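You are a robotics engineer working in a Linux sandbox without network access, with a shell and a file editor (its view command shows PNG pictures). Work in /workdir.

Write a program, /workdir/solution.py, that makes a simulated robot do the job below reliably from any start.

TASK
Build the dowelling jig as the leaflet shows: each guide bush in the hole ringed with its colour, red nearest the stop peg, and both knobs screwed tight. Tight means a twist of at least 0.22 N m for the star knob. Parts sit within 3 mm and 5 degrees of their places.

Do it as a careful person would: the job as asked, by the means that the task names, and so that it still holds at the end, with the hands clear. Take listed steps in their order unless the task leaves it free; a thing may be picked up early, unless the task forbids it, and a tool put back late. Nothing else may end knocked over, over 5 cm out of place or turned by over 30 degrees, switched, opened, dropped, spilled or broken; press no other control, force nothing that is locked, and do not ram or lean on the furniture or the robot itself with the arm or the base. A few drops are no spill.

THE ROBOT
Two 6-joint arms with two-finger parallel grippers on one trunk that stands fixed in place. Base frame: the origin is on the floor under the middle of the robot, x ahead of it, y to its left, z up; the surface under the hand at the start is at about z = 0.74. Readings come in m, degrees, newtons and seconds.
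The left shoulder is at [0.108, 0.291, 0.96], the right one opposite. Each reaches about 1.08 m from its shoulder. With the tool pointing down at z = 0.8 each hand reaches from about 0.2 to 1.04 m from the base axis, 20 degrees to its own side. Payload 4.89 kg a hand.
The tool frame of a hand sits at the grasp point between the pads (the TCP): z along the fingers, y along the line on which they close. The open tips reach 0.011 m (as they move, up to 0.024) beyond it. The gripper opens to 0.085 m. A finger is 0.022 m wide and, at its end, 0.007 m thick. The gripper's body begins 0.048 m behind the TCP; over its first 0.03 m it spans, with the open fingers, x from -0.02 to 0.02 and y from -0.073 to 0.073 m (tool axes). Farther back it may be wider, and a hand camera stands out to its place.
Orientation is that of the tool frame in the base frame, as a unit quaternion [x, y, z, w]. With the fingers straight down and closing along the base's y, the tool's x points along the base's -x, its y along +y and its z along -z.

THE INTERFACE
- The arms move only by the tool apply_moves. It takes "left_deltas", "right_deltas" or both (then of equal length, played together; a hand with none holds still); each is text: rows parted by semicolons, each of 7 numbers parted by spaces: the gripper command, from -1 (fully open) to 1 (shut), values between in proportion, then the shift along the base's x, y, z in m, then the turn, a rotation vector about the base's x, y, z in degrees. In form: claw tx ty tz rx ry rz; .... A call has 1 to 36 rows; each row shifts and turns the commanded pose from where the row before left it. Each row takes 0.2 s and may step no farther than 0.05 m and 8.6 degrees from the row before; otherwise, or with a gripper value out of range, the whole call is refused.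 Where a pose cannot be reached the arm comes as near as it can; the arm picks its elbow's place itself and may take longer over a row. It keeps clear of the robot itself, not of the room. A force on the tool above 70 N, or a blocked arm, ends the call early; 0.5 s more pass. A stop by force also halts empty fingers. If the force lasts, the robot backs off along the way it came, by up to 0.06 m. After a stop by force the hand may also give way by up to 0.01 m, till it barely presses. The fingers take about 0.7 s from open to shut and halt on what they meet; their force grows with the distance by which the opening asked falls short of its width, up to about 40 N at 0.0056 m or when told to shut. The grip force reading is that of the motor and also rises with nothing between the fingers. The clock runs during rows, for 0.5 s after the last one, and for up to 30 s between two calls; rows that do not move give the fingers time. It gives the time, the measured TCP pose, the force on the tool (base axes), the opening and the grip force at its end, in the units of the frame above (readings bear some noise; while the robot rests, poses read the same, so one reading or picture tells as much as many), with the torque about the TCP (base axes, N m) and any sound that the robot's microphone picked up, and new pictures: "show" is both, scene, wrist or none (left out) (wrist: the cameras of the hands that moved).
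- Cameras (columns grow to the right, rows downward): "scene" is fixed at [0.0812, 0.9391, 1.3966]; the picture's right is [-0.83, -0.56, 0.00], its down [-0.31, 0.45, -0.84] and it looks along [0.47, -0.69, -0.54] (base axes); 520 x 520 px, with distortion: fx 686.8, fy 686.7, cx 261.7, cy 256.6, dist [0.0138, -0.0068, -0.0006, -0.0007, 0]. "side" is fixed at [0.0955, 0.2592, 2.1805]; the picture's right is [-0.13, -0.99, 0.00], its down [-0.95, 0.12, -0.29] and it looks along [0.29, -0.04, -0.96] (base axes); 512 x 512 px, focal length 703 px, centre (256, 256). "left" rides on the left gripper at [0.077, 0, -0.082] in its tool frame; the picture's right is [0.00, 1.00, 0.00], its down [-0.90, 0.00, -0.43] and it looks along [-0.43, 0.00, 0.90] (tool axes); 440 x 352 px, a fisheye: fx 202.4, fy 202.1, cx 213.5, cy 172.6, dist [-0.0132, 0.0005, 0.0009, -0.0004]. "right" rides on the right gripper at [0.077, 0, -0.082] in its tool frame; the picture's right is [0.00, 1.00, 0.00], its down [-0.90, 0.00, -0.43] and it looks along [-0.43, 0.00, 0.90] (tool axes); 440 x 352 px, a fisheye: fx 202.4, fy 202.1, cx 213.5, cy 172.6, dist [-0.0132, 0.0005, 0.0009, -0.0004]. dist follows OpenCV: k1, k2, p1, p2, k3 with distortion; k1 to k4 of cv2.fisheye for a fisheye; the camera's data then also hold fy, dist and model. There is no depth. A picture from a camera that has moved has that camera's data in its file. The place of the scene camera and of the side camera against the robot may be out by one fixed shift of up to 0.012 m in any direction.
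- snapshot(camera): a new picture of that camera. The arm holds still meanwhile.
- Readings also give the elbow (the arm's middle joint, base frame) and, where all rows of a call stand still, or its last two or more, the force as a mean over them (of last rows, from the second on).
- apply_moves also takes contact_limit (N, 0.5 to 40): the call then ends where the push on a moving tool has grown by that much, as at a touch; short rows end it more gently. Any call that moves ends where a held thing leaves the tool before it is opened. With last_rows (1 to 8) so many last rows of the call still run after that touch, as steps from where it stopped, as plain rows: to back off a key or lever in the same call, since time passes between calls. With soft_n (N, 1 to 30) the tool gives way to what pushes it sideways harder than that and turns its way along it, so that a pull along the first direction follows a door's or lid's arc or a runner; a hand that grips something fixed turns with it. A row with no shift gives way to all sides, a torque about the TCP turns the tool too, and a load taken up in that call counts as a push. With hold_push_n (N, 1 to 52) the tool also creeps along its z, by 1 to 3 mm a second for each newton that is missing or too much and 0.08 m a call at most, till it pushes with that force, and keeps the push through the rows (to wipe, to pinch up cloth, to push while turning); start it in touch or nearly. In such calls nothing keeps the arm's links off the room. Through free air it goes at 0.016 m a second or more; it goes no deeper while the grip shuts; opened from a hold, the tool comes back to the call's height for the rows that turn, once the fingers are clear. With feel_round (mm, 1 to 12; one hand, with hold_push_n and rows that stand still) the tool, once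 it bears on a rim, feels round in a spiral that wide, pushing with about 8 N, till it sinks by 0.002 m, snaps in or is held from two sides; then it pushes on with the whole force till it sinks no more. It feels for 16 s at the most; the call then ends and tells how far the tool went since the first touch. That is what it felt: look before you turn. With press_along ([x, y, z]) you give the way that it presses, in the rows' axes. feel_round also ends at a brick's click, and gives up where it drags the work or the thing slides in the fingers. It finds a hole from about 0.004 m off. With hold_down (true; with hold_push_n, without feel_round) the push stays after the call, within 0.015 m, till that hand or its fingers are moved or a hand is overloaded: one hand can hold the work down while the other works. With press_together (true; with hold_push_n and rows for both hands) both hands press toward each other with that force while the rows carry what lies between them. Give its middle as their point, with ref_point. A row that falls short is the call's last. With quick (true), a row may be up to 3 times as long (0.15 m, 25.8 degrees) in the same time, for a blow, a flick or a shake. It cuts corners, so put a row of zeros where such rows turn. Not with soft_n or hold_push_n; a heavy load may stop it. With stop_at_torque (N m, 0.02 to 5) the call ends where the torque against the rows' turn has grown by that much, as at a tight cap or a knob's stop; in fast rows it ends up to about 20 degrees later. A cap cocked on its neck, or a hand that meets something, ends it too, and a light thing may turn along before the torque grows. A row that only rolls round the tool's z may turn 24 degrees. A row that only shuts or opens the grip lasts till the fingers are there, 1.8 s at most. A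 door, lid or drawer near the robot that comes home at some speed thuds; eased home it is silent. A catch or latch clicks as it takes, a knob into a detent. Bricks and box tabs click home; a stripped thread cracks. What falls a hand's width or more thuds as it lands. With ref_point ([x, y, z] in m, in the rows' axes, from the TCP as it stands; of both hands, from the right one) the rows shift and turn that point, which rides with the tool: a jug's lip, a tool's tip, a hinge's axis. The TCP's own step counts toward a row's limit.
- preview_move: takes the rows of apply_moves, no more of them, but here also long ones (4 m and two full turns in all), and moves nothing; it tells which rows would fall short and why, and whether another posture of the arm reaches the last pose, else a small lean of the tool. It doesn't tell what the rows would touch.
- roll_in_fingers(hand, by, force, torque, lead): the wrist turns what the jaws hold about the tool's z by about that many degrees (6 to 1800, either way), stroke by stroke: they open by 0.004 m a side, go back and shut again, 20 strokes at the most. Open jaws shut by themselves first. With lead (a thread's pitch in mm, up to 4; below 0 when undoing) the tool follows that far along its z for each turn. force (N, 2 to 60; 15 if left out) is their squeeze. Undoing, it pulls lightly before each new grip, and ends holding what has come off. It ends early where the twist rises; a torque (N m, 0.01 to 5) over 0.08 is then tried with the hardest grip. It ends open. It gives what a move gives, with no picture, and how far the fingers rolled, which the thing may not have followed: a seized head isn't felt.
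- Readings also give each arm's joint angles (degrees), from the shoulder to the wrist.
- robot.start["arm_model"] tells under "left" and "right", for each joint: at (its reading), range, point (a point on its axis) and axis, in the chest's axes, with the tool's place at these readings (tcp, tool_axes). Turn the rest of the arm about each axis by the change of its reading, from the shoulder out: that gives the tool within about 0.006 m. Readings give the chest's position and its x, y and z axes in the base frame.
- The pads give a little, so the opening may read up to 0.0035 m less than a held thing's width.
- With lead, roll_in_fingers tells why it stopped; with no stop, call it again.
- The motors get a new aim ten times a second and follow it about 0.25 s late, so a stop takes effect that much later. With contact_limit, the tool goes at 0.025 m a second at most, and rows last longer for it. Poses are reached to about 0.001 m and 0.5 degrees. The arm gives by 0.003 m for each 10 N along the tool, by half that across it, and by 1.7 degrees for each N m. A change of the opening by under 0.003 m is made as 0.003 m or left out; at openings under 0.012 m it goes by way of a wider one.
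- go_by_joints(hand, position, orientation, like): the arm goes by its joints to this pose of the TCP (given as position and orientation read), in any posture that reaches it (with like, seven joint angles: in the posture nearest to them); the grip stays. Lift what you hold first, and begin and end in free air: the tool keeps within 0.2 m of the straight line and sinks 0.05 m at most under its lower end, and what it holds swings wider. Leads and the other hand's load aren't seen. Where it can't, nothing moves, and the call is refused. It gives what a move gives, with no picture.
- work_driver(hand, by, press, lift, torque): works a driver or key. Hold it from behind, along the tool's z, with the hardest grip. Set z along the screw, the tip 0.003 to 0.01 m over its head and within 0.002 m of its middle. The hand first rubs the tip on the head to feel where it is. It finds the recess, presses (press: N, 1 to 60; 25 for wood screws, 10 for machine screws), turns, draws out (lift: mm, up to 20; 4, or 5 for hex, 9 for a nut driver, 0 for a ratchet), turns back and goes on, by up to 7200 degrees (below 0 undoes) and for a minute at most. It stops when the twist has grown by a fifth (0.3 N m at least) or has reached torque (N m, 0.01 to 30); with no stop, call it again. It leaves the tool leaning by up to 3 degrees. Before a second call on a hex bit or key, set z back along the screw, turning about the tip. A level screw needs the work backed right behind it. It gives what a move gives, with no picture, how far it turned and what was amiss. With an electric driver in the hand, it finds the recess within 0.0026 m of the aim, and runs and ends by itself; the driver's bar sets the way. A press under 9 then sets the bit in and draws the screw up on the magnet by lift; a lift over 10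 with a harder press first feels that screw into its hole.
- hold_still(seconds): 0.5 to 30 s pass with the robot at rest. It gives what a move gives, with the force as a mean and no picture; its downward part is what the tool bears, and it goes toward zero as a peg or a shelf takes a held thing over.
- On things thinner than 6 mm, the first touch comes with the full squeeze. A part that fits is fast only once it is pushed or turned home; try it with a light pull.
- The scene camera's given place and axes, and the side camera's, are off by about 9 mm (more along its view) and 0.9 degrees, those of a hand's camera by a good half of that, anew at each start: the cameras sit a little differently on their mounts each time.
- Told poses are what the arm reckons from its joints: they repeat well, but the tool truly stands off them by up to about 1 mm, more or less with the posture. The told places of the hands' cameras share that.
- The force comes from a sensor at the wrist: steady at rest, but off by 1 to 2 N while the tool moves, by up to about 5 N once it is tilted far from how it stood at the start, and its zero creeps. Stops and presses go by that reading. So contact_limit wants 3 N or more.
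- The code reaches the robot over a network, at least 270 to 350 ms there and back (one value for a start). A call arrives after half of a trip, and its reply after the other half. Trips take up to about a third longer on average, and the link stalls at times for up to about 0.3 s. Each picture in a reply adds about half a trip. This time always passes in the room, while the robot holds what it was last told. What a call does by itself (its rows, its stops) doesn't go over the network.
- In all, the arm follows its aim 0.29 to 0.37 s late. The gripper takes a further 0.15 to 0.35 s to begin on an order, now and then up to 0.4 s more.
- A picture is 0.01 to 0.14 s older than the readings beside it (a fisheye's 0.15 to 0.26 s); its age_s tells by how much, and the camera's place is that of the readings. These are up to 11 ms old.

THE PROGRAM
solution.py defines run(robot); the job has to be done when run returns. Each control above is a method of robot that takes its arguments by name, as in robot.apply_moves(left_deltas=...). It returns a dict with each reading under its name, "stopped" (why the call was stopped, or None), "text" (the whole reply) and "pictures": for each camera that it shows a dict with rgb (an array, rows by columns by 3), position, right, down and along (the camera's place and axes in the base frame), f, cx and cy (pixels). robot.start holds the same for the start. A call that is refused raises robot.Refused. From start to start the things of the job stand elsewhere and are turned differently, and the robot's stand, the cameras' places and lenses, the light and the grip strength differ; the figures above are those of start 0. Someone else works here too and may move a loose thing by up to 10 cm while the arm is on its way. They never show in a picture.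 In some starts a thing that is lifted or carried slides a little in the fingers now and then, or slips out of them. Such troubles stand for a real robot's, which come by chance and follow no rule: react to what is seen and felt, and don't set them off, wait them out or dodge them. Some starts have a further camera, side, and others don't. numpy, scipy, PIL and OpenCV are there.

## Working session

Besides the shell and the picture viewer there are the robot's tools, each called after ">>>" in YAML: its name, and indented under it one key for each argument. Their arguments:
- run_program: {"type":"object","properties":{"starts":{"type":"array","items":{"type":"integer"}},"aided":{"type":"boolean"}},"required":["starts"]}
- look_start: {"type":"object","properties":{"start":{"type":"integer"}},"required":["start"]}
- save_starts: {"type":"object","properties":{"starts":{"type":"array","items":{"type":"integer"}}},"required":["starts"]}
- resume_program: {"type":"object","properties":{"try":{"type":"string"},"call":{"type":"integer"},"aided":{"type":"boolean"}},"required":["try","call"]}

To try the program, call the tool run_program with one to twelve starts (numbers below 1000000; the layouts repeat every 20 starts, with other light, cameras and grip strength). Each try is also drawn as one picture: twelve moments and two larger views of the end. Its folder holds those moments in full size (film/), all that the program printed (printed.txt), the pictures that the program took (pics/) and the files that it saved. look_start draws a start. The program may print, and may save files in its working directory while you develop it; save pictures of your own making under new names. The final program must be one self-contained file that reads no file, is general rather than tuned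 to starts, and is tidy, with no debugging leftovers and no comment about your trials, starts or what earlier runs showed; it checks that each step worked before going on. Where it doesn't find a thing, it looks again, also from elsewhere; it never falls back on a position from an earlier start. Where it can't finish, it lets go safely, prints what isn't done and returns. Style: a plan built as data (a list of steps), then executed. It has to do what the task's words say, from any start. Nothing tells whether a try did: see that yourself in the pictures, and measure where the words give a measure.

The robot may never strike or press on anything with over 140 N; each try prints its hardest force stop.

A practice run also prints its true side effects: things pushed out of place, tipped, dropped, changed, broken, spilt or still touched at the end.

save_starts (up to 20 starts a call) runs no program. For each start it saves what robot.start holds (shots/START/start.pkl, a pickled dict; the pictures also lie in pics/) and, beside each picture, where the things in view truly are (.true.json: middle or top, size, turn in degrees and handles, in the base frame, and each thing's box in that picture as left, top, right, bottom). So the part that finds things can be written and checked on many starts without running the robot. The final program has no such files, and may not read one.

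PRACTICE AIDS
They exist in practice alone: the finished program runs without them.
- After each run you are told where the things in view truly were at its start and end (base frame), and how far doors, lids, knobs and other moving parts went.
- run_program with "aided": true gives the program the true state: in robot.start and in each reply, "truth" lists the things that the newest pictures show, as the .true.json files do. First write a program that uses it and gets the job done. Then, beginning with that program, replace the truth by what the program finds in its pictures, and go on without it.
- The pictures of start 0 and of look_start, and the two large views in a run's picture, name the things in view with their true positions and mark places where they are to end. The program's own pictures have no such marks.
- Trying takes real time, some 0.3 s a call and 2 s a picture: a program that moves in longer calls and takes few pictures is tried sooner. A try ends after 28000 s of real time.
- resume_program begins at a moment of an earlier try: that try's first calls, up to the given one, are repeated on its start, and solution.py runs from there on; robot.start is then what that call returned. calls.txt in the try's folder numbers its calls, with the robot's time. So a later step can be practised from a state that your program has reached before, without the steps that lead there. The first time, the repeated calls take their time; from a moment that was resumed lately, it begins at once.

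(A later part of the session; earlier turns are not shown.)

>>> run_program:
  starts: [20,21,22,23,24,25,26,27,28,29]
  aided: true

```text
start 20: the program ran to its end; ended at 93 s after 27 calls; force stops 0; side effects: none; picture: runs/007_start20/film.png
truly, at the start (base frame, m): black jig base middle [0.581, 0.124, 0.787], turned 71.0 degrees; stop peg middle [0.474, 0.481, 0.758], turned -26.0 degrees; cherry fence middle [0.4, 0.228, 0.751], turned 100.0 degrees; red guide bush middle [0.748, 0.067, 0.753], turned -166.0 degrees; yellow guide bush middle [0.5, 0.379, 0.753], turned 116.0 degrees; blue guide bush middle [0.559, 0.43, 0.753], turned -159.0 degrees; maple guide bar middle [0.656, 0.492, 0.749], turned 74.0 degrees; walnut spacer middle [0.585, -0.206, 0.757], turned 157.0 degrees; wide washer middle [0.47, -0.123, 0.763], turned -90.0 degrees; walnut spacer middle [0.364, -0.015, 0.757], turned 139.0 degrees; wide washer middle [0.47, -0.187, 0.763], turned -90.0 degrees; star knob middle [0.708, -0.199, 0.751], turned -127.0 degrees; star knob middle [0.679, -0.078, 0.751], turned 61.0 degrees
truly, at the end (base frame, m): black jig base middle [0.581, 0.124, 0.787], turned 71.0 degrees; stop peg middle [0.474, 0.481, 0.758], turned -26.0 degrees; cherry fence middle [0.4, 0.228, 0.751], turned 100.0 degrees; red guide bush middle [0.748, 0.067, 0.753], turned -166.0 degrees; yellow guide bush middle [0.5, 0.379, 0.753], turned 116.0 degrees; blue guide bush middle [0.559, 0.43, 0.753], turned -159.0 degrees; maple guide bar middle [0.656, 0.492, 0.749], turned 74.0 degrees; walnut spacer middle [0.585, -0.206, 0.757], turned 157.0 degrees; wide washer middle [0.47, -0.123, 0.763], turned -90.0 degrees; walnut spacer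 middle [0.364, -0.015, 0.757], turned 139.0 degrees; wide washer middle [0.47, -0.187, 0.763], turned -90.0 degrees; star knob middle [0.708, -0.199, 0.751], turned -127.0 degrees; star knob middle [0.679, -0.078, 0.751], turned 61.0 degrees

start 21: the program ran to its end; ended at 94 s after 28 calls; force stops 0; side effects: none; picture: runs/007_start21/film.png
truly, at the start (base frame, m): black jig base middle [0.661, 0.036, 0.787], turned 168.0 degrees; stop peg middle [0.542, -0.103, 0.758], turned 40.0 degrees; cherry fence middle [0.449, -0.076, 0.761], turned -109.0 degrees; red guide bush middle [0.437, 0.222, 0.753], turned -164.0 degrees; yellow guide bush middle [0.593, 0.364, 0.753], turned 25.0 degrees; blue guide bush middle [0.731, 0.236, 0.753], turned 61.0 degrees; maple guide bar middle [0.627, 0.293, 0.749], turned 0.0 degrees; walnut spacer middle [0.451, -0.303, 0.757], turned 118.0 degrees; wide washer middle [0.52, -0.273, 0.763], turned -90.0 degrees; walnut spacer middle [0.751, -0.304, 0.757], turned 170.0 degrees; wide washer middle [0.52, -0.337, 0.763], turned -90.0 degrees; star knob middle [0.727, -0.194, 0.751], turned -8.0 degrees; star knob middle [0.629, -0.377, 0.751], turned 98.0 degrees; dowelling jig leaflet middle [0.949, -0.116, 0.873], turned -98.0 degrees
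truly, at the end (base frame, m): black jig base middle [0.661, 0.036, 0.787], turned 168.0 degrees; stop peg middle [0.542, -0.103, 0.758], turned 40.0 degrees; cherry fence middle [0.449, -0.076, 0.761], turned -109.0 degrees; red guide bush middle [0.437, 0.222, 0.753], turned -164.0 degrees; yellow guide bush middle [0.593, 0.364, 0.753], turned 25.0 degrees; blue guide bush middle [0.731, 0.236, 0.753], turned 61.0 degrees; maple guide bar middle [0.627, 0.293, 0.749], turned 0.0 degrees; walnut spacer middle [0.451, -0.303, 0.757], turned 118.0 degrees; wide washer middle [0.52, -0.273, 0.763], turned -90.0 degrees; walnut spacer middle [0.751, -0.304, 0.757], turned 170.0 degrees; wide washer middle [0.52, -0.337, 0.763], turned -90.0 degrees; star knob middle [0.727, -0.194, 0.751], turned -8.0 degrees; star knob middle [0.629, -0.377, 0.751], turned 98.0 degrees

start 22: the program ran to its end; ended at 96 s after 27 calls; force stops 0; side effects: none; picture: runs/007_start22/film.png
truly, at the start (base frame, m): black jig base middle [0.421, -0.102, 0.787], turned -177.0 degrees; stop peg middle [0.6, 0.066, 0.758], turned 2.0 degrees; cherry fence middle [0.433, 0.226, 0.764], turned 84.0 degrees; red guide bush middle [0.28, 0.089, 0.753], turned -43.0 degrees; yellow guide bush middle [0.589, 0.169, 0.753], turned -170.0 degrees; blue guide bush middle [0.548, 0.023, 0.753], turned 175.0 degrees; maple guide bar middle [0.656, 0.365, 0.749], turned 31.0 degrees; walnut spacer middle [0.425, -0.326, 0.757], turned 106.0 degrees; wide washer middle [0.37, -0.223, 0.763], turned -90.0 degrees; walnut spacer middle [0.401, -0.394, 0.757], turned 67.0 degrees; wide washer middle [0.37, -0.287, 0.763], turned -90.0 degrees; star knob middle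 [0.427, 0.019, 0.751], turned 11.0 degrees; star knob middle [0.553, -0.246, 0.751], turned -45.0 degrees; dowelling jig leaflet middle [0.785, -0.03, 0.873], turned -95.0 degrees
truly, at the end (base frame, m): black jig base middle [0.421, -0.102, 0.787], turned -177.0 degrees; stop peg middle [0.6, 0.066, 0.758], turned 2.0 degrees; cherry fence middle [0.433, 0.226, 0.764], turned 84.0 degrees; red guide bush middle [0.28, 0.089, 0.753], turned -43.0 degrees; yellow guide bush middle [0.589, 0.169, 0.753], turned -170.0 degrees; blue guide bush middle [0.548, 0.023, 0.753], turned 175.0 degrees; maple guide bar middle [0.656, 0.365, 0.749], turned 31.0 degrees; walnut spacer middle [0.425, -0.326, 0.757], turned 106.0 degrees; wide washer middle [0.37, -0.223, 0.763], turned -90.0 degrees; walnut spacer middle [0.401, -0.394, 0.757], turned 67.0 degrees; wide washer middle [0.37, -0.287, 0.763], turned -90.0 degrees; star knob middle [0.427, 0.019, 0.751], turned 11.0 degrees; star knob middle [0.553, -0.246, 0.751], turned -45.0 degrees

start 23: the program ran to its end; ended at 91 s after 28 calls; force stops 0; side effects: none; picture: runs/007_start23/film.png
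truly, at the start (base frame, m): black jig base middle [0.495, -0.04, 0.787], turned -90.0 degrees; stop peg middle [0.279, 0.273, 0.758], turned 81.0 degrees; cherry fence middle [0.335, 0.13, 0.765], turned -90.0 degrees; red guide bush middle [0.427, 0.136, 0.753], turned 156.0 degrees; yellow guide bush middle [0.645, -0.106, 0.753], turned -112.0 degrees; blue guide bush middle [0.387, -0.12, 0.753], turned -22.0 degrees; maple guide bar middle [0.628, 0.324, 0.749], turned -87.0 degrees; walnut spacer middle [0.461, -0.379, 0.757], turned 48.0 degrees; wide washer middle [0.37, -0.273, 0.763], turned -90.0 degrees; walnut spacer middle [0.581, -0.263, 0.757], turned 125.0 degrees; wide washer middle [0.37, -0.337, 0.763], turned -90.0 degrees; star knob middle [0.468, -0.282, 0.751], turned -12.0 degrees; star knob middle [0.299, -0.317, 0.751], turned 108.0 degrees; dowelling jig leaflet middle [0.793, -0.061, 0.873], turned -91.0 degrees
truly, at the end (base frame, m): black jig base middle [0.495, -0.04, 0.787], turned -90.0 degrees; stop peg middle [0.279, 0.273, 0.758], turned 81.0 degrees; cherry fence middle [0.335, 0.13, 0.765], turned -90.0 degrees; red guide bush middle [0.427, 0.136, 0.753], turned 156.0 degrees; yellow guide bush middle [0.645, -0.106, 0.753], turned -112.0 degrees; blue guide bush middle [0.387, -0.12, 0.753], turned -22.0 degrees; maple guide bar middle [0.628, 0.324, 0.749], turned -87.0 degrees; walnut spacer middle [0.461, -0.379, 0.757], turned 48.0 degrees; wide washer middle [0.37, -0.273, 0.763], turned -90.0 degrees; walnut spacer middle [0.581, -0.263, 0.757], turned 125.0 degrees; wide washer middle [0.37, -0.337, 0.763], turned -90.0 degrees; star knob middle [0.468, -0.282, 0.751], turned -12.0 degrees; star knob middle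 [0.299, -0.317, 0.751], turned 108.0 degrees; short maple side middle [0.55, 0.805, 0.749], turned -180.0 degrees

start 24: the program ran to its end; ended at 96 s after 27 calls; force stops 0; side effects: none; picture: runs/007_start24/film.png
truly, at the start (base frame, m): black jig base middle [0.524, -0.116, 0.787], turned -157.0 degrees; stop peg middle [0.398, 0.174, 0.758], turned 131.0 degrees; cherry fence middle [0.673, 0.325, 0.759], turned 85.0 degrees; red guide bush middle [0.364, 0.127, 0.753], turned -65.0 degrees; yellow guide bush middle [0.617, 0.066, 0.753], turned -162.0 degrees; blue guide bush middle [0.74, 0.036, 0.753], turned 133.0 degrees; maple guide bar middle [0.518, 0.37, 0.749], turned 80.0 degrees; walnut spacer middle [0.52, -0.352, 0.757], turned -152.0 degrees; wide washer middle [0.47, -0.273, 0.763], turned -90.0 degrees; walnut spacer middle [0.787, -0.308, 0.757], turned 121.0 degrees; wide washer middle [0.47, -0.337, 0.763], turned -90.0 degrees; star knob middle [0.703, -0.358, 0.751], turned -174.0 degrees; star knob middle [0.626, -0.427, 0.751], turned -42.0 degrees; dowelling jig leaflet middle [0.893, -0.037, 0.873], turned -88.0 degrees
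truly, at the end (base frame, m): black jig base middle [0.524, -0.116, 0.787], turned -157.0 degrees; stop peg middle [0.398, 0.174, 0.758], turned 131.0 degrees; cherry fence middle [0.673, 0.325, 0.759], turned 85.0 degrees; red guide bush middle [0.364, 0.127, 0.753], turned -65.0 degrees; yellow guide bush middle [0.617, 0.066, 0.753], turned -162.0 degrees; blue guide bush middle [0.74, 0.036, 0.753], turned 133.0 degrees; maple guide bar middle [0.518, 0.37, 0.749], turned 80.0 degrees; walnut spacer middle [0.52, -0.352, 0.757], turned -152.0 degrees; wide washer middle [0.47, -0.273, 0.763], turned -90.0 degrees; walnut spacer middle [0.787, -0.308, 0.757], turned 121.0 degrees; wide washer middle [0.47, -0.337, 0.763], turned -90.0 degrees; star knob middle [0.703, -0.358, 0.751], turned -174.0 degrees; star knob middle [0.626, -0.427, 0.751], turned -42.0 degrees

start 25: the program ran to its end; ended at 96 s after 28 calls; force stops 0; side effects: none; picture: runs/007_start25/film.png
truly, at the start (base frame, m): black jig base middle [0.671, -0.058, 0.787], turned -97.0 degrees; stop peg middle [0.534, 0.073, 0.75], turned -39.0 degrees; cherry fence middle [0.485, 0.08, 0.765], turned -90.0 degrees; red guide bush middle [0.552, -0.059, 0.753], turned 155.0 degrees; yellow guide bush middle [0.545, -0.174, 0.753], turned 148.0 degrees; blue guide bush middle [0.554, 0.01, 0.753], turned 173.0 degrees; maple guide bar middle [0.648, 0.303, 0.749], turned 136.0 degrees; walnut spacer middle [0.464, -0.373, 0.757], turned 101.0 degrees; wide washer middle [0.52, -0.323, 0.763], turned -90.0 degrees; walnut spacer middle [0.468, -0.195, 0.757], turned -140.0 degrees; wide washer middle [0.52, -0.387, 0.763], turned -90.0 degrees; star knob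 middle [0.707, -0.239, 0.751], turned 172.0 degrees; star knob middle [0.579, -0.254, 0.751], turned 109.0 degrees; dowelling jig leaflet middle [0.908, -0.008, 0.873], turned -97.0 degrees
truly, at the end (base frame, m): black jig base middle [0.671, -0.058, 0.787], turned -97.0 degrees; stop peg middle [0.534, 0.073, 0.75], turned -39.0 degrees; cherry fence middle [0.485, 0.08, 0.765], turned -90.0 degrees; red guide bush middle [0.552, -0.059, 0.753], turned 155.0 degrees; yellow guide bush middle [0.545, -0.174, 0.753], turned 148.0 degrees; blue guide bush middle [0.554, 0.01, 0.753], turned 173.0 degrees; maple guide bar middle [0.648, 0.303, 0.749], turned 136.0 degrees; walnut spacer middle [0.464, -0.373, 0.757], turned 101.0 degrees; wide washer middle [0.52, -0.323, 0.763], turned -90.0 degrees; walnut spacer middle [0.468, -0.195, 0.757], turned -140.0 degrees; wide washer middle [0.52, -0.387, 0.763], turned -90.0 degrees; star knob middle [0.707, -0.239, 0.751], turned 172.0 degrees; star knob middle [0.579, -0.254, 0.751], turned 109.0 degrees

start 26: the program ran to its end; ended at 98 s after 27 calls; force stops 0; side effects: none; picture: runs/007_start26/film.png
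truly, at the start (base frame, m): black jig base middle [0.603, -0.083, 0.787], turned 86.0 degrees; stop peg middle [0.639, 0.191, 0.758], turned 7.0 degrees; cherry fence middle [0.442, 0.076, 0.764], turned -104.0 degrees; red guide bush middle [0.364, 0.131, 0.753], turned 37.0 degrees; yellow guide bush middle [0.739, 0.358, 0.753], turned 43.0 degrees; blue guide bush middle [0.507, 0.295, 0.753], turned -30.0 degrees; maple guide bar middle [0.647, 0.428, 0.749], turned 176.0 degrees; walnut spacer middle [0.367, -0.246, 0.757], turned 72.0 degrees; wide washer middle [0.47, -0.223, 0.763], turned -90.0 degrees; walnut spacer middle [0.489, -0.14, 0.757], turned 18.0 degrees; wide washer middle [0.47, -0.287, 0.763], turned -90.0 degrees; star knob middle [0.712, 0.105, 0.751], turned -30.0 degrees; star knob middle [0.694, -0.38, 0.751], turned -82.0 degrees; dowelling jig leaflet middle [0.905, 0.013, 0.873], turned -95.0 degrees
truly, at the end (base frame, m): black jig base middle [0.603, -0.083, 0.787], turned 86.0 degrees; stop peg middle [0.639, 0.191, 0.758], turned 7.0 degrees; cherry fence middle [0.442, 0.076, 0.764], turned -104.0 degrees; red guide bush middle [0.364, 0.131, 0.753], turned 37.0 degrees; yellow guide bush middle [0.739, 0.358, 0.753], turned 43.0 degrees; blue guide bush middle [0.507, 0.295, 0.753], turned -30.0 degrees; maple guide bar middle [0.647, 0.428, 0.749], turned 176.0 degrees; walnut spacer middle [0.367, -0.246, 0.757], turned 72.0 degrees; wide washer middle [0.47, -0.223, 0.763], turned -90.0 degrees; walnut spacer middle [0.489, -0.14, 0.757], turned 18.0 degrees; wide washer middle [0.47, -0.287, 0.763], turned -90.0 degrees; star knob middle [0.712, 0.105, 0.751], turned -30.0 degrees; star knob middle [0.694, -0.38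, 0.751], turned -82.0 degrees

start 27: the program ran to its end; ended at 92 s after 27 calls; force stops 0; side effects: none; picture: runs/007_start27/film.png
truly, at the start (base frame, m): black jig base middle [0.687, 0.114, 0.787], turned 93.0 degrees; stop peg middle [0.556, 0.231, 0.758], turned 22.0 degrees; cherry fence middle [0.471, 0.124, 0.759], turned 30.0 degrees; red guide bush middle [0.485, 0.436, 0.753], turned -84.0 degrees; yellow guide bush middle [0.717, 0.443, 0.753], turned -53.0 degrees; blue guide bush middle [0.541, -0.005, 0.753], turned -18.0 degrees; maple guide bar middle [0.683, 0.372, 0.749], turned -7.0 degrees; walnut spacer middle [0.528, -0.337, 0.757], turned 26.0 degrees; wide washer middle [0.47, -0.173, 0.763], turned -90.0 degrees; walnut spacer middle [0.632, -0.076, 0.757], turned -33.0 degrees; wide washer middle [0.47, -0.237, 0.763], turned -90.0 degrees; star knob middle [0.407, -0.022, 0.751], turned 124.0 degrees; star knob middle [0.562, -0.132, 0.751], turned -66.0 degrees; dowelling jig leaflet middle [0.9, 0.073, 0.873], turned -88.0 degrees
truly, at the end (base frame, m): black jig base middle [0.687, 0.114, 0.787], turned 93.0 degrees; stop peg middle [0.556, 0.231, 0.758], turned 22.0 degrees; cherry fence middle [0.471, 0.124, 0.759], turned 30.0 degrees; red guide bush middle [0.485, 0.436, 0.753], turned -84.0 degrees; yellow guide bush middle [0.717, 0.443, 0.753], turned -53.0 degrees; blue guide bush middle [0.541, -0.005, 0.753], turned -18.0 degrees; maple guide bar middle [0.683, 0.372, 0.749], turned -7.0 degrees; walnut spacer middle [0.528, -0.337, 0.757], turned 26.0 degrees; wide washer middle [0.47, -0.173, 0.763], turned -90.0 degrees; walnut spacer middle [0.632, -0.076, 0.757],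 turned -33.0 degrees; wide washer middle [0.47, -0.237, 0.763], turned -90.0 degrees; star knob middle [0.407, -0.022, 0.751], turned 124.0 degrees; star knob middle [0.562, -0.132, 0.751], turned -66.0 degrees

start 28: the program ran to its end; ended at 99 s after 27 calls; force stops 0; side effects: none; picture: runs/007_start28/film.png
truly, at the start (base frame, m): black jig base middle [0.609, 0.102, 0.787], turned -14.0 degrees; stop peg middle [0.715, 0.229, 0.758], turned 178.0 degrees; cherry fence middle [0.365, 0.105, 0.759], turned -84.0 degrees; red guide bush middle [0.675, -0.048, 0.753], turned 52.0 degrees; yellow guide bush middle [0.581, 0.335, 0.753], turned 145.0 degrees; blue guide bush middle [0.517, 0.374, 0.753], turned 48.0 degrees; maple guide bar middle [0.698, 0.452, 0.749], turned 70.0 degrees; walnut spacer middle [0.549, -0.107, 0.757], turned -32.0 degrees; wide washer middle [0.47, -0.173, 0.763], turned -90.0 degrees; walnut spacer middle [0.634, -0.135, 0.757], turned 93.0 degrees; wide washer middle [0.47, -0.237, 0.763], turned -90.0 degrees; star knob middle [0.434, -0.106, 0.751], turned -23.0 degrees; star knob middle [0.48, -0.356, 0.751], turned -94.0 degrees; dowelling jig leaflet middle [0.906, -0.008, 0.873], turned -86.0 degrees
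truly, at the end (base frame, m): black jig base middle [0.609, 0.102, 0.787], turned -14.0 degrees; stop peg middle [0.715, 0.229, 0.758], turned 178.0 degrees; cherry fence middle [0.365, 0.105, 0.759], turned -84.0 degrees; red guide bush middle [0.675, -0.048, 0.753], turned 52.0 degrees; yellow guide bush middle [0.581, 0.335, 0.753], turned 145.0 degrees; blue guide bush middle [0.517, 0.374, 0.753], turned 48.0 degrees; maple guide bar middle [0.698, 0.452, 0.749], turned 70.0 degrees; walnut spacer middle [0.549, -0.107, 0.757], turned -32.0 degrees; wide washer middle [0.47, -0.173, 0.763], turned -90.0 degrees; walnut spacer middle [0.634, -0.135, 0.757], turned 93.0 degrees; wide washer middle [0.47, -0.237, 0.763], turned -90.0 degrees; star knob middle [0.434, -0.106, 0.751], turned -23.0 degrees; star knob middle [0.48, -0.356, 0.751], turned -94.0 degrees

start 29: the program ran to its end; ended at 96 s after 28 calls; force stops 0; side effects: none; picture: runs/007_start29/film.png
truly, at the start (base frame, m): black jig base middle [0.631, 0.001, 0.787], turned -93.0 degrees; stop peg middle [0.533, 0.215, 0.75], turned 57.0 degrees; cherry fence middle [0.427, 0.161, 0.751], turned -77.0 degrees; red guide bush middle [0.8, -0.083, 0.753], turned -76.0 degrees; yellow guide bush middle [0.47, -0.018, 0.753], turned 51.0 degrees; blue guide bush middle [0.814, 0.095, 0.753], turned -159.0 degrees; maple guide bar middle [0.603, 0.377, 0.749], turned 103.0 degrees; walnut spacer middle [0.569, -0.201, 0.757], turned -67.0 degrees; wide washer middle [0.52, -0.273, 0.763], turned -90.0 degrees; walnut spacer middle [0.454, -0.25, 0.757], turned 31.0 degrees; wide washer middle [0.52, -0.337, 0.763], turned -90.0 degrees; star knob middle [0.646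, -0.446, 0.751], turned -13.0 degrees; star knob middle [0.887, -0.343, 0.751], turned 160.0 degrees
truly, at the end (base frame, m): black jig base middle [0.631, 0.001, 0.787], turned -93.0 degrees; stop peg middle [0.533, 0.215, 0.75], turned 57.0 degrees; cherry fence middle [0.427, 0.161, 0.751], turned -77.0 degrees; red guide bush middle [0.8, -0.083, 0.753], turned -76.0 degrees; yellow guide bush middle [0.47, -0.018, 0.753], turned 51.0 degrees; blue guide bush middle [0.814, 0.095, 0.753], turned -159.0 degrees; maple guide bar middle [0.603, 0.377, 0.749], turned 103.0 degrees; walnut spacer middle [0.569, -0.201, 0.757], turned -67.0 degrees; wide washer middle [0.52, -0.273, 0.763], turned -90.0 degrees; walnut spacer middle [0.454, -0.25, 0.757], turned 31.0 degrees; wide washer middle [0.52, -0.337, 0.763], turned -90.0 degrees; star knob middle [0.646, -0.446, 0.751], turned -13.0 degrees; star knob middle [0.887, -0.343, 0.751], turned 160.0 degrees
```

>>> run_program:
  starts: [30,31,32,33,34,35,36,37,38,39]
  aided: true

```text
start 30: the program ran to its end; ended at 94 s after 28 calls; force stops 0; side effects: none; picture: runs/008_start30/film.png
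truly, at the start (base frame, m): black jig base middle [0.595, -0.04, 0.787], turned -90.0 degrees; stop peg middle [0.835, 0.159, 0.758], turned 95.0 degrees; cherry fence middle [0.431, 0.086, 0.764], turned -72.0 degrees; red guide bush middle [0.393, -0.134, 0.753], turned -17.0 degrees; yellow guide bush middle [0.407, 0.359, 0.753], turned 17.0 degrees; blue guide bush middle [0.722, -0.04, 0.753], turned 92.0 degrees; maple guide bar middle [0.7, 0.326, 0.749], turned -39.0 degrees; walnut spacer middle [0.55, -0.224, 0.757], turned -170.0 degrees; wide washer middle [0.47, -0.273, 0.763], turned -90.0 degrees; walnut spacer middle [0.462, -0.146, 0.757], turned 172.0 degrees; wide washer middle [0.47, -0.337, 0.763], turned -90.0 degrees; star knob middle [0.709, -0.362, 0.751], turned -151.0 degrees; star knob middle [0.595, -0.338, 0.751], turned -108.0 degrees; dowelling jig leaflet middle [0.865, -0.142, 0.873], turned -93.0 degrees
truly, at the end (base frame, m): black jig base middle [0.595, -0.04, 0.787], turned -90.0 degrees; stop peg middle [0.835, 0.159, 0.758], turned 95.0 degrees; cherry fence middle [0.431, 0.086, 0.764], turned -72.0 degrees; red guide bush middle [0.393, -0.134, 0.753], turned -17.0 degrees; yellow guide bush middle [0.407, 0.359, 0.753], turned 17.0 degrees; blue guide bush middle [0.722, -0.04, 0.753], turned 92.0 degrees; maple guide bar middle [0.7, 0.326, 0.749], turned -39.0 degrees; walnut spacer middle [0.55, -0.224, 0.757], turned -170.0 degrees; wide washer middle [0.47, -0.273, 0.763], turned -90.0 degrees; walnut spacer middle [0.462, -0.146, 0.757], turned 172.0 degrees; wide washer middle [0.47, -0.337, 0.763], turned -90.0 degrees; star knob middle [0.709, -0.362, 0.751], turned -151.0 degrees; star knob middle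 [0.595, -0.338, 0.751], turned -108.0 degrees

start 31: the program ran to its end; ended at 95 s after 27 calls; force stops 0; side effects: none; picture: runs/008_start31/film.png
truly, at the start (base frame, m): black jig base middle [0.695, 0.11, 0.787], turned -90.0 degrees; stop peg middle [0.798, 0.098, 0.758], turned -59.0 degrees; cherry fence middle [0.49, 0.322, 0.759], turned 89.0 degrees; red guide bush middle [0.64, 0.472, 0.753], turned -5.0 degrees; yellow guide bush middle [0.639, 0.358, 0.754], turned 125.0 degrees; blue guide bush middle [0.487, 0.158, 0.753], turned 90.0 degrees; maple guide bar middle [0.808, 0.437, 0.749], turned 16.0 degrees; walnut spacer middle [0.565, -0.055, 0.757], turned 34.0 degrees; wide washer middle [0.57, -0.123, 0.763], turned -90.0 degrees; walnut spacer middle [0.769, -0.079, 0.757], turned 39.0 degrees; wide washer middle [0.57, -0.187, 0.763], turned -90.0 degrees; star knob middle [0.819, -0.222, 0.751], turned -121.0 degrees; star knob middle [0.833, 0.011, 0.751], turned -151.0 degrees
truly, at the end (base frame, m): black jig base middle [0.695, 0.11, 0.787], turned -90.0 degrees; stop peg middle [0.798, 0.098, 0.758], turned -59.0 degrees; cherry fence middle [0.49, 0.322, 0.759], turned 89.0 degrees; red guide bush middle [0.64, 0.472, 0.753], turned -5.0 degrees; yellow guide bush middle [0.639, 0.358, 0.754], turned 125.0 degrees; blue guide bush middle [0.487, 0.158, 0.753], turned 90.0 degrees; maple guide bar middle [0.808, 0.437, 0.749], turned 16.0 degrees; walnut spacer middle [0.565, -0.055, 0.757], turned 34.0 degrees; wide washer middle [0.57, -0.123, 0.763], turned -90.0 degrees; walnut spacer middle [0.769, -0.079, 0.757], turned 39.0 degrees; wide washer middle [0.57, -0.187, 0.763], turned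 -90.0 degrees; star knob middle [0.819, -0.222, 0.751], turned -121.0 degrees; star knob middle [0.833, 0.011, 0.751], turned -151.0 degrees

start 32: the program ran to its end; ended at 94 s after 27 calls; force stops 0; side effects: none; picture: runs/008_start32/film.png
truly, at the start (base frame, m): black jig base middle [0.572, -0.028, 0.787], turned -54.0 degrees; stop peg middle [0.7, 0.168, 0.758], turned -93.0 degrees; cherry fence middle [0.385, 0.18, 0.765], turned -90.0 degrees; red guide bush middle [0.462, 0.174, 0.753], turned 49.0 degrees; yellow guide bush middle [0.648, 0.399, 0.753], turned -9.0 degrees; blue guide bush middle [0.611, 0.287, 0.753], turned 2.0 degrees; maple guide bar middle [0.551, 0.35, 0.749], turned 0.0 degrees; walnut spacer middle [0.651, -0.244, 0.757], turned 69.0 degrees; wide washer middle [0.42, -0.223, 0.763], turned -90.0 degrees; walnut spacer middle [0.578, -0.362, 0.757], turned -96.0 degrees; wide washer middle [0.42, -0.287, 0.763], turned -90.0 degrees; star knob middle [0.356, -0.06, 0.751], turned -67.0 degrees; star knob middle [0.562, -0.25, 0.751], turned 177.0 degrees; dowelling jig leaflet middle [0.844, 0.099, 0.873], turned -87.0 degrees
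truly, at the end (base frame, m): black jig base middle [0.572, -0.028, 0.787], turned -54.0 degrees; stop peg middle [0.7, 0.168, 0.758], turned -93.0 degrees; cherry fence middle [0.385, 0.18, 0.765], turned -90.0 degrees; red guide bush middle [0.462, 0.174, 0.753], turned 49.0 degrees; yellow guide bush middle [0.648, 0.399, 0.753], turned -9.0 degrees; blue guide bush middle [0.611, 0.287, 0.753], turned 2.0 degrees; maple guide bar middle [0.551, 0.35, 0.749], turned 0.0 degrees; walnut spacer middle [0.651, -0.244, 0.757], turned 69.0 degrees; wide washer middle [0.42, -0.223, 0.763], turned -90.0 degrees; walnut spacer middle [0.578, -0.362, 0.757], turned -96.0 degrees; wide washer middle [0.42, -0.287, 0.763], turned -90.0 degrees; star knob middle [0.356, -0.06, 0.751], turned -67.0 degrees; star knob middle [0.562, -0.25, 0.751], turned 177.0 degrees

start 33: the program ran to its end; ended at 90 s after 27 calls; force stops 0; side effects: none; picture: runs/008_start33/film.png
truly, at the start (base frame, m): black jig base middle [0.581, -0.004, 0.787], turned 102.0 degrees; stop peg middle [0.756, 0.022, 0.758], turned -1.0 degrees; cherry fence middle [0.393, -0.039, 0.762], turned 73.0 degrees; red guide bush middle [0.717, 0.118, 0.753], turned 41.0 degrees; yellow guide bush middle [0.412, 0.272, 0.753], turned 40.0 degrees; blue guide bush middle [0.756, -0.045, 0.753], turned 119.0 degrees; maple guide bar middle [0.545, 0.36, 0.749], turned 171.0 degrees; walnut spacer middle [0.471, -0.225, 0.757], turned -177.0 degrees; wide washer middle [0.47, -0.273, 0.763], turned -90.0 degrees; walnut spacer middle [0.406, -0.297, 0.757], turned -72.0 degrees; wide washer middle [0.47, -0.337, 0.763], turned -90.0 degrees; star knob middle [0.602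, -0.207, 0.751], turned -92.0 degrees; star knob middle [0.668, -0.342, 0.751], turned -97.0 degrees
truly, at the end (base frame, m): black jig base middle [0.581, -0.004, 0.787], turned 102.0 degrees; stop peg middle [0.756, 0.022, 0.758], turned -1.0 degrees; cherry fence middle [0.393, -0.039, 0.762], turned 73.0 degrees; red guide bush middle [0.717, 0.118, 0.753], turned 41.0 degrees; yellow guide bush middle [0.412, 0.272, 0.753], turned 40.0 degrees; blue guide bush middle [0.756, -0.045, 0.753], turned 119.0 degrees; maple guide bar middle [0.545, 0.36, 0.749], turned 171.0 degrees; walnut spacer middle [0.471, -0.225, 0.757], turned -177.0 degrees; wide washer middle [0.47, -0.273, 0.763], turned -90.0 degrees; walnut spacer middle [0.406, -0.297, 0.757], turned -72.0 degrees; wide washer middle [0.47, -0.337, 0.763], turned -90.0 degrees; star knob middle [0.602, -0.207, 0.751], turned -92.0 degrees; star knob middle [0.668, -0.342, 0.751], turned -97.0 degrees

start 34: the program ran to its end; ended at 93 s after 27 calls; force stops 0; side effects: none; picture: runs/008_start34/film.png
truly, at the start (base frame, m): black jig base middle [0.495, 0.01, 0.787], turned -90.0 degrees; stop peg middle [0.382, -0.101, 0.758], turned 85.0 degrees; cherry fence middle [0.284, 0.006, 0.759], turned 99.0 degrees; red guide bush middle [0.625, 0.114, 0.753], turned 154.0 degrees; yellow guide bush middle [0.708, 0.158, 0.753], turned -57.0 degrees; blue guide bush middle [0.518, 0.311, 0.753], turned -137.0 degrees; maple guide bar middle [0.459, 0.435, 0.749], turned 87.0 degrees; walnut spacer middle [0.622, 0.027, 0.757], turned 11.0 degrees; wide washer middle [0.37, -0.223, 0.763], turned -90.0 degrees; walnut spacer middle [0.462, -0.177, 0.757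], turned 107.0 degrees; wide washer middle [0.37, -0.287, 0.763], turned -90.0 degrees; star knob middle [0.535, -0.263, 0.751], turned 106.0 degrees; star knob middle [0.436, -0.238, 0.751], turned -43.0 degrees; dowelling jig leaflet middle [0.807, -0.107, 0.873], turned -86.0 degrees
truly, at the end (base frame, m): black jig base middle [0.495, 0.01, 0.787], turned -90.0 degrees; stop peg middle [0.382, -0.101, 0.758], turned 85.0 degrees; cherry fence middle [0.284, 0.006, 0.759], turned 99.0 degrees; red guide bush middle [0.625, 0.114, 0.753], turned 154.0 degrees; yellow guide bush middle [0.708, 0.158, 0.753], turned -57.0 degrees; blue guide bush middle [0.518, 0.311, 0.753], turned -137.0 degrees; maple guide bar middle [0.459, 0.435, 0.749], turned 87.0 degrees; walnut spacer middle [0.622, 0.027, 0.757], turned 11.0 degrees; wide washer middle [0.37, -0.223, 0.763], turned -90.0 degrees; walnut spacer middle [0.462, -0.177, 0.757], turned 107.0 degrees; wide washer middle [0.37, -0.287, 0.763], turned -90.0 degrees; star knob middle [0.535, -0.263, 0.751], turned 106.0 degrees; star knob middle [0.436, -0.238, 0.751], turned -43.0 degrees

start 35: the program ran to its end; ended at 97 s after 28 calls; force stops 0; side effects: none; picture: runs/008_start35/film.png
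truly, at the start (base frame, m): black jig base middle [0.667, -0.084, 0.787], turned -136.0 degrees; stop peg middle [0.441, -0.15, 0.758], turned -97.0 degrees; cherry fence middle [0.45, 0.139, 0.751], turned 88.0 degrees; red guide bush middle [0.641, 0.333, 0.753], turned -48.0 degrees; yellow guide bush middle [0.658, 0.176, 0.753], turned 39.0 degrees; blue guide bush middle [0.436, -0.067, 0.753], turned -81.0 degrees; maple guide bar middle [0.673, 0.248, 0.749], turned -7.0 degrees; walnut spacer middle [0.615, -0.426, 0.757], turned 136.0 degrees; wide washer middle [0.52, -0.323, 0.763], turned -90.0 degrees; walnut spacer middle [0.794, -0.375, 0.757], turned -25.0 degrees; wide washer middle [0.52, -0.387, 0.763], turned -90.0 degrees; star knob middle [0.691, -0.379, 0.751], turned 10.0 degrees; star knob middle [0.447, -0.262, 0.751], turned -65.0 degrees; dowelling jig leaflet middle [0.952, -0.003, 0.873], turned -95.0 degrees
truly, at the end (base frame, m): black jig base middle [0.667, -0.084, 0.787], turned -136.0 degrees; stop peg middle [0.441, -0.15, 0.758], turned -97.0 degrees; cherry fence middle [0.45, 0.139, 0.751], turned 88.0 degrees; red guide bush middle [0.641, 0.333, 0.753], turned -48.0 degrees; yellow guide bush middle [0.658, 0.176, 0.753], turned 39.0 degrees; blue guide bush middle [0.436, -0.067, 0.753], turned -81.0 degrees; maple guide bar middle [0.673, 0.248, 0.749], turned -7.0 degrees; walnut spacer middle [0.615, -0.426, 0.757], turned 136.0 degrees; wide washer middle [0.52, -0.323, 0.763], turned -90.0 degrees; walnut spacer middle [0.794, -0.375, 0.757], turned -25.0 degrees; wide washer middle [0.52, -0.387, 0.763], turned -90.0 degrees; star knob middle [0.691, -0.379, 0.751], turned 10.0 degrees; star knob middle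 [0.447, -0.262, 0.751], turned -65.0 degrees

start 36: the program ran to its end; ended at 96 s after 27 calls; force stops 0; side effects: none; picture: runs/008_start36/film.png
truly, at the start (base frame, m): black jig base middle [0.69, 0.029, 0.787], turned 97.0 degrees; stop peg middle [0.474, 0.126, 0.758], turned -95.0 degrees; cherry fence middle [0.535, 0.18, 0.765], turned -90.0 degrees; red guide bush middle [0.826, 0.053, 0.753], turned 119.0 degrees; yellow guide bush middle [0.62, 0.385, 0.753], turned 145.0 degrees; blue guide bush middle [0.586, 0.278, 0.753], turned -12.0 degrees; maple guide bar middle [0.801, 0.342, 0.749], turned 148.0 degrees; walnut spacer middle [0.497, -0.164, 0.757], turned 54.0 degrees; wide washer middle [0.57, -0.223, 0.763], turned -90.0 degrees; walnut spacer middle [0.838, -0.088, 0.757], turned 117.0 degrees; wide washer middle [0.57, -0.287, 0.763], turned -90.0 degrees; star knob middle [0.636, -0.276, 0.751], turned -119.0 degrees; star knob middle [0.544, -0.067, 0.751], turned 115.0 degrees
truly, at the end (base frame, m): black jig base middle [0.69, 0.029, 0.787], turned 97.0 degrees; stop peg middle [0.474, 0.126, 0.758], turned -95.0 degrees; cherry fence middle [0.535, 0.18, 0.765], turned -90.0 degrees; red guide bush middle [0.826, 0.053, 0.753], turned 119.0 degrees; yellow guide bush middle [0.62, 0.385, 0.753], turned 145.0 degrees; blue guide bush middle [0.586, 0.278, 0.753], turned -12.0 degrees; maple guide bar middle [0.801, 0.342, 0.749], turned 148.0 degrees; walnut spacer middle [0.497, -0.164, 0.757], turned 54.0 degrees; wide washer middle [0.57, -0.223, 0.763], turned -90.0 degrees; walnut spacer middle [0.838, -0.088, 0.757], turned 117.0 degrees; wide washer middle [0.57, -0.287, 0.763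], turned -90.0 degrees; star knob middle [0.636, -0.276, 0.751], turned -119.0 degrees; star knob middle [0.544, -0.067, 0.751], turned 115.0 degrees

start 37: the program ran to its end; ended at 90 s after 27 calls; force stops 0; side effects: none; picture: runs/008_start37/film.png
truly, at the start (base frame, m): black jig base middle [0.667, -0.026, 0.787], turned 105.0 degrees; stop peg middle [0.496, 0.014, 0.758], turned 50.0 degrees; cherry fence middle [0.373, -0.077, 0.759], turned 97.0 degrees; red guide bush middle [0.499, 0.244, 0.753], turned -69.0 degrees; yellow guide bush middle [0.511, 0.109, 0.753], turned 34.0 degrees; blue guide bush middle [0.658, 0.239, 0.753], turned 48.0 degrees; maple guide bar middle [0.554, 0.34, 0.749], turned -164.0 degrees; walnut spacer middle [0.728, -0.217, 0.757], turned 175.0 degrees; wide washer middle [0.47, -0.273, 0.763], turned -90.0 degrees; walnut spacer middle [0.615, -0.259, 0.757], turned -144.0 degrees; wide washer middle [0.47, -0.337, 0.763], turned -90.0 degrees; star knob middle [0.558, -0.379, 0.751], turned 53.0 degrees; star knob middle [0.544, -0.291, 0.751], turned -76.0 degrees; dowelling jig leaflet middle [0.9, -0.043, 0.873], turned -95.0 degrees
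truly, at the end (base frame, m): black jig base middle [0.667, -0.026, 0.787], turned 105.0 degrees; stop peg middle [0.496, 0.014, 0.758], turned 50.0 degrees; cherry fence middle [0.373, -0.077, 0.759], turned 97.0 degrees; red guide bush middle [0.499, 0.244, 0.753], turned -69.0 degrees; yellow guide bush middle [0.511, 0.109, 0.753], turned 34.0 degrees; blue guide bush middle [0.658, 0.239, 0.753], turned 48.0 degrees; maple guide bar middle [0.554, 0.34, 0.749], turned -164.0 degrees; walnut spacer middle [0.728, -0.217, 0.757], turned 175.0 degrees; wide washer middle [0.47, -0.273, 0.763], turned -90.0 degrees; walnut spacer middle [0.615, -0.259, 0.757], turned -144.0 degrees; wide washer middle [0.47, -0.337, 0.763], turned -90.0 degrees; star knob middle [0.558, -0.379, 0.751], turned 53.0 degrees; star knob middle [0.544, -0.291, 0.751], turned -76.0 degrees

start 38: the program ran to its end; ended at 94 s after 27 calls; force stops 0; side effects: none; picture: runs/008_start38/film.png
truly, at the start (base frame, m): black jig base middle [0.523, 0.033, 0.787], turned -80.0 degrees; stop peg middle [0.308, -0.064, 0.758], turned -69.0 degrees; cherry fence middle [0.333, 0.232, 0.759], turned -86.0 degrees; red guide bush middle [0.352, 0.069, 0.753], turned -45.0 degrees; yellow guide bush middle [0.423, 0.243, 0.753], turned -6.0 degrees; blue guide bush middle [0.693, 0.182, 0.753], turned -112.0 degrees; maple guide bar middle [0.595, 0.451, 0.749], turned 0.0 degrees; walnut spacer middle [0.367, 0.014, 0.757], turned 53.0 degrees; wide washer middle [0.42, -0.173, 0.763], turned -90.0 degrees; walnut spacer middle [0.361, -0.199, 0.757], turned 114.0 degrees; wide washer middle [0.42, -0.237, 0.763], turned -90.0 degrees; star knob middle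 [0.677, -0.051, 0.751], turned -145.0 degrees; star knob middle [0.527, -0.372, 0.751], turned -25.0 degrees; dowelling jig leaflet middle [0.853, 0.008, 0.873], turned -96.0 degrees
truly, at the end (base frame, m): black jig base middle [0.523, 0.033, 0.787], turned -80.0 degrees; stop peg middle [0.308, -0.064, 0.758], turned -69.0 degrees; cherry fence middle [0.333, 0.232, 0.759], turned -86.0 degrees; red guide bush middle [0.352, 0.069, 0.753], turned -45.0 degrees; yellow guide bush middle [0.423, 0.243, 0.753], turned -6.0 degrees; blue guide bush middle [0.693, 0.182, 0.753], turned -112.0 degrees; maple guide bar middle [0.595, 0.451, 0.749], turned 0.0 degrees; walnut spacer middle [0.367, 0.014, 0.757], turned 53.0 degrees; wide washer middle [0.42, -0.173, 0.763], turned -90.0 degrees; walnut spacer middle [0.361, -0.199, 0.757], turned 114.0 degrees; wide washer middle [0.42, -0.237, 0.763], turned -90.0 degrees; star knob middle [0.677, -0.051, 0.751], turned -145.0 degrees; star knob middle [0.527, -0.372, 0.751], turned -25.0 degrees

start 39: the program ran to its end; ended at 96 s after 27 calls; force stops 0; side effects: none; picture: runs/008_start39/film.png
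truly, at the start (base frame, m): black jig base middle [0.733, -0.063, 0.787], turned -95.0 degrees; stop peg middle [0.783, 0.382, 0.758], turned -94.0 degrees; cherry fence middle [0.532, 0.169, 0.759], turned -92.0 degrees; red guide bush middle [0.681, 0.152, 0.753], turned -71.0 degrees; yellow guide bush middle [0.588, 0.023, 0.753], turned 118.0 degrees; blue guide bush middle [0.511, -0.046, 0.753], turned -71.0 degrees; maple guide bar middle [0.616, 0.465, 0.749], turned 54.0 degrees; walnut spacer middle [0.612, -0.158, 0.757], turned -114.0 degrees; wide washer middle [0.52, -0.173, 0.763], turned -90.0 degrees; walnut spacer middle [0.569, -0.341, 0.757], turned -63.0 degrees; wide washer middle [0.52, -0.237, 0.763], turned -90.0 degrees; star knob middle [0.437, -0.074, 0.751], turned -143.0 degrees; star knob middle [0.809, -0.305, 0.751], turned -118.0 degrees; dowelling jig leaflet middle [0.937, 0.091, 0.873], turned -88.0 degrees
truly, at the end (base frame, m): black jig base middle [0.733, -0.063, 0.787], turned -95.0 degrees; stop peg middle [0.783, 0.382, 0.758], turned -94.0 degrees; cherry fence middle [0.532, 0.169, 0.759], turned -92.0 degrees; red guide bush middle [0.681, 0.152, 0.753], turned -71.0 degrees; yellow guide bush middle [0.588, 0.023, 0.753], turned 118.0 degrees; blue guide bush middle [0.511, -0.046, 0.753], turned -71.0 degrees; maple guide bar middle [0.616, 0.465, 0.749], turned 54.0 degrees; walnut spacer middle [0.612, -0.158, 0.757], turned -114.0 degrees; wide washer middle [0.52, -0.173, 0.763], turned -90.0 degrees; walnut spacer middle [0.569, -0.341, 0.757], turned -63.0 degrees; wide washer middle [0.52, -0.237, 0.763], turned -90.0 degrees; star knob middle [0.437, -0.074, 0.751], turned -143.0 degrees; star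 knob middle [0.809, -0.305, 0.751], turned -118.0 degrees
```

```bash
cd /workdir; ls runs | tr '\n' ' '
```

```text
002_start1 003_start0 004_start0 004_start5 005_start0 006_start0 007_start20 007_start21 007_start22 007_start23 007_start24 007_start25 007_start26 007_start27 007_start28 007_start29 008_start30 008_start31 008_start32 008_start33 008_start34 008_start35 008_start36 008_start37 008_start38 008_start39 
```

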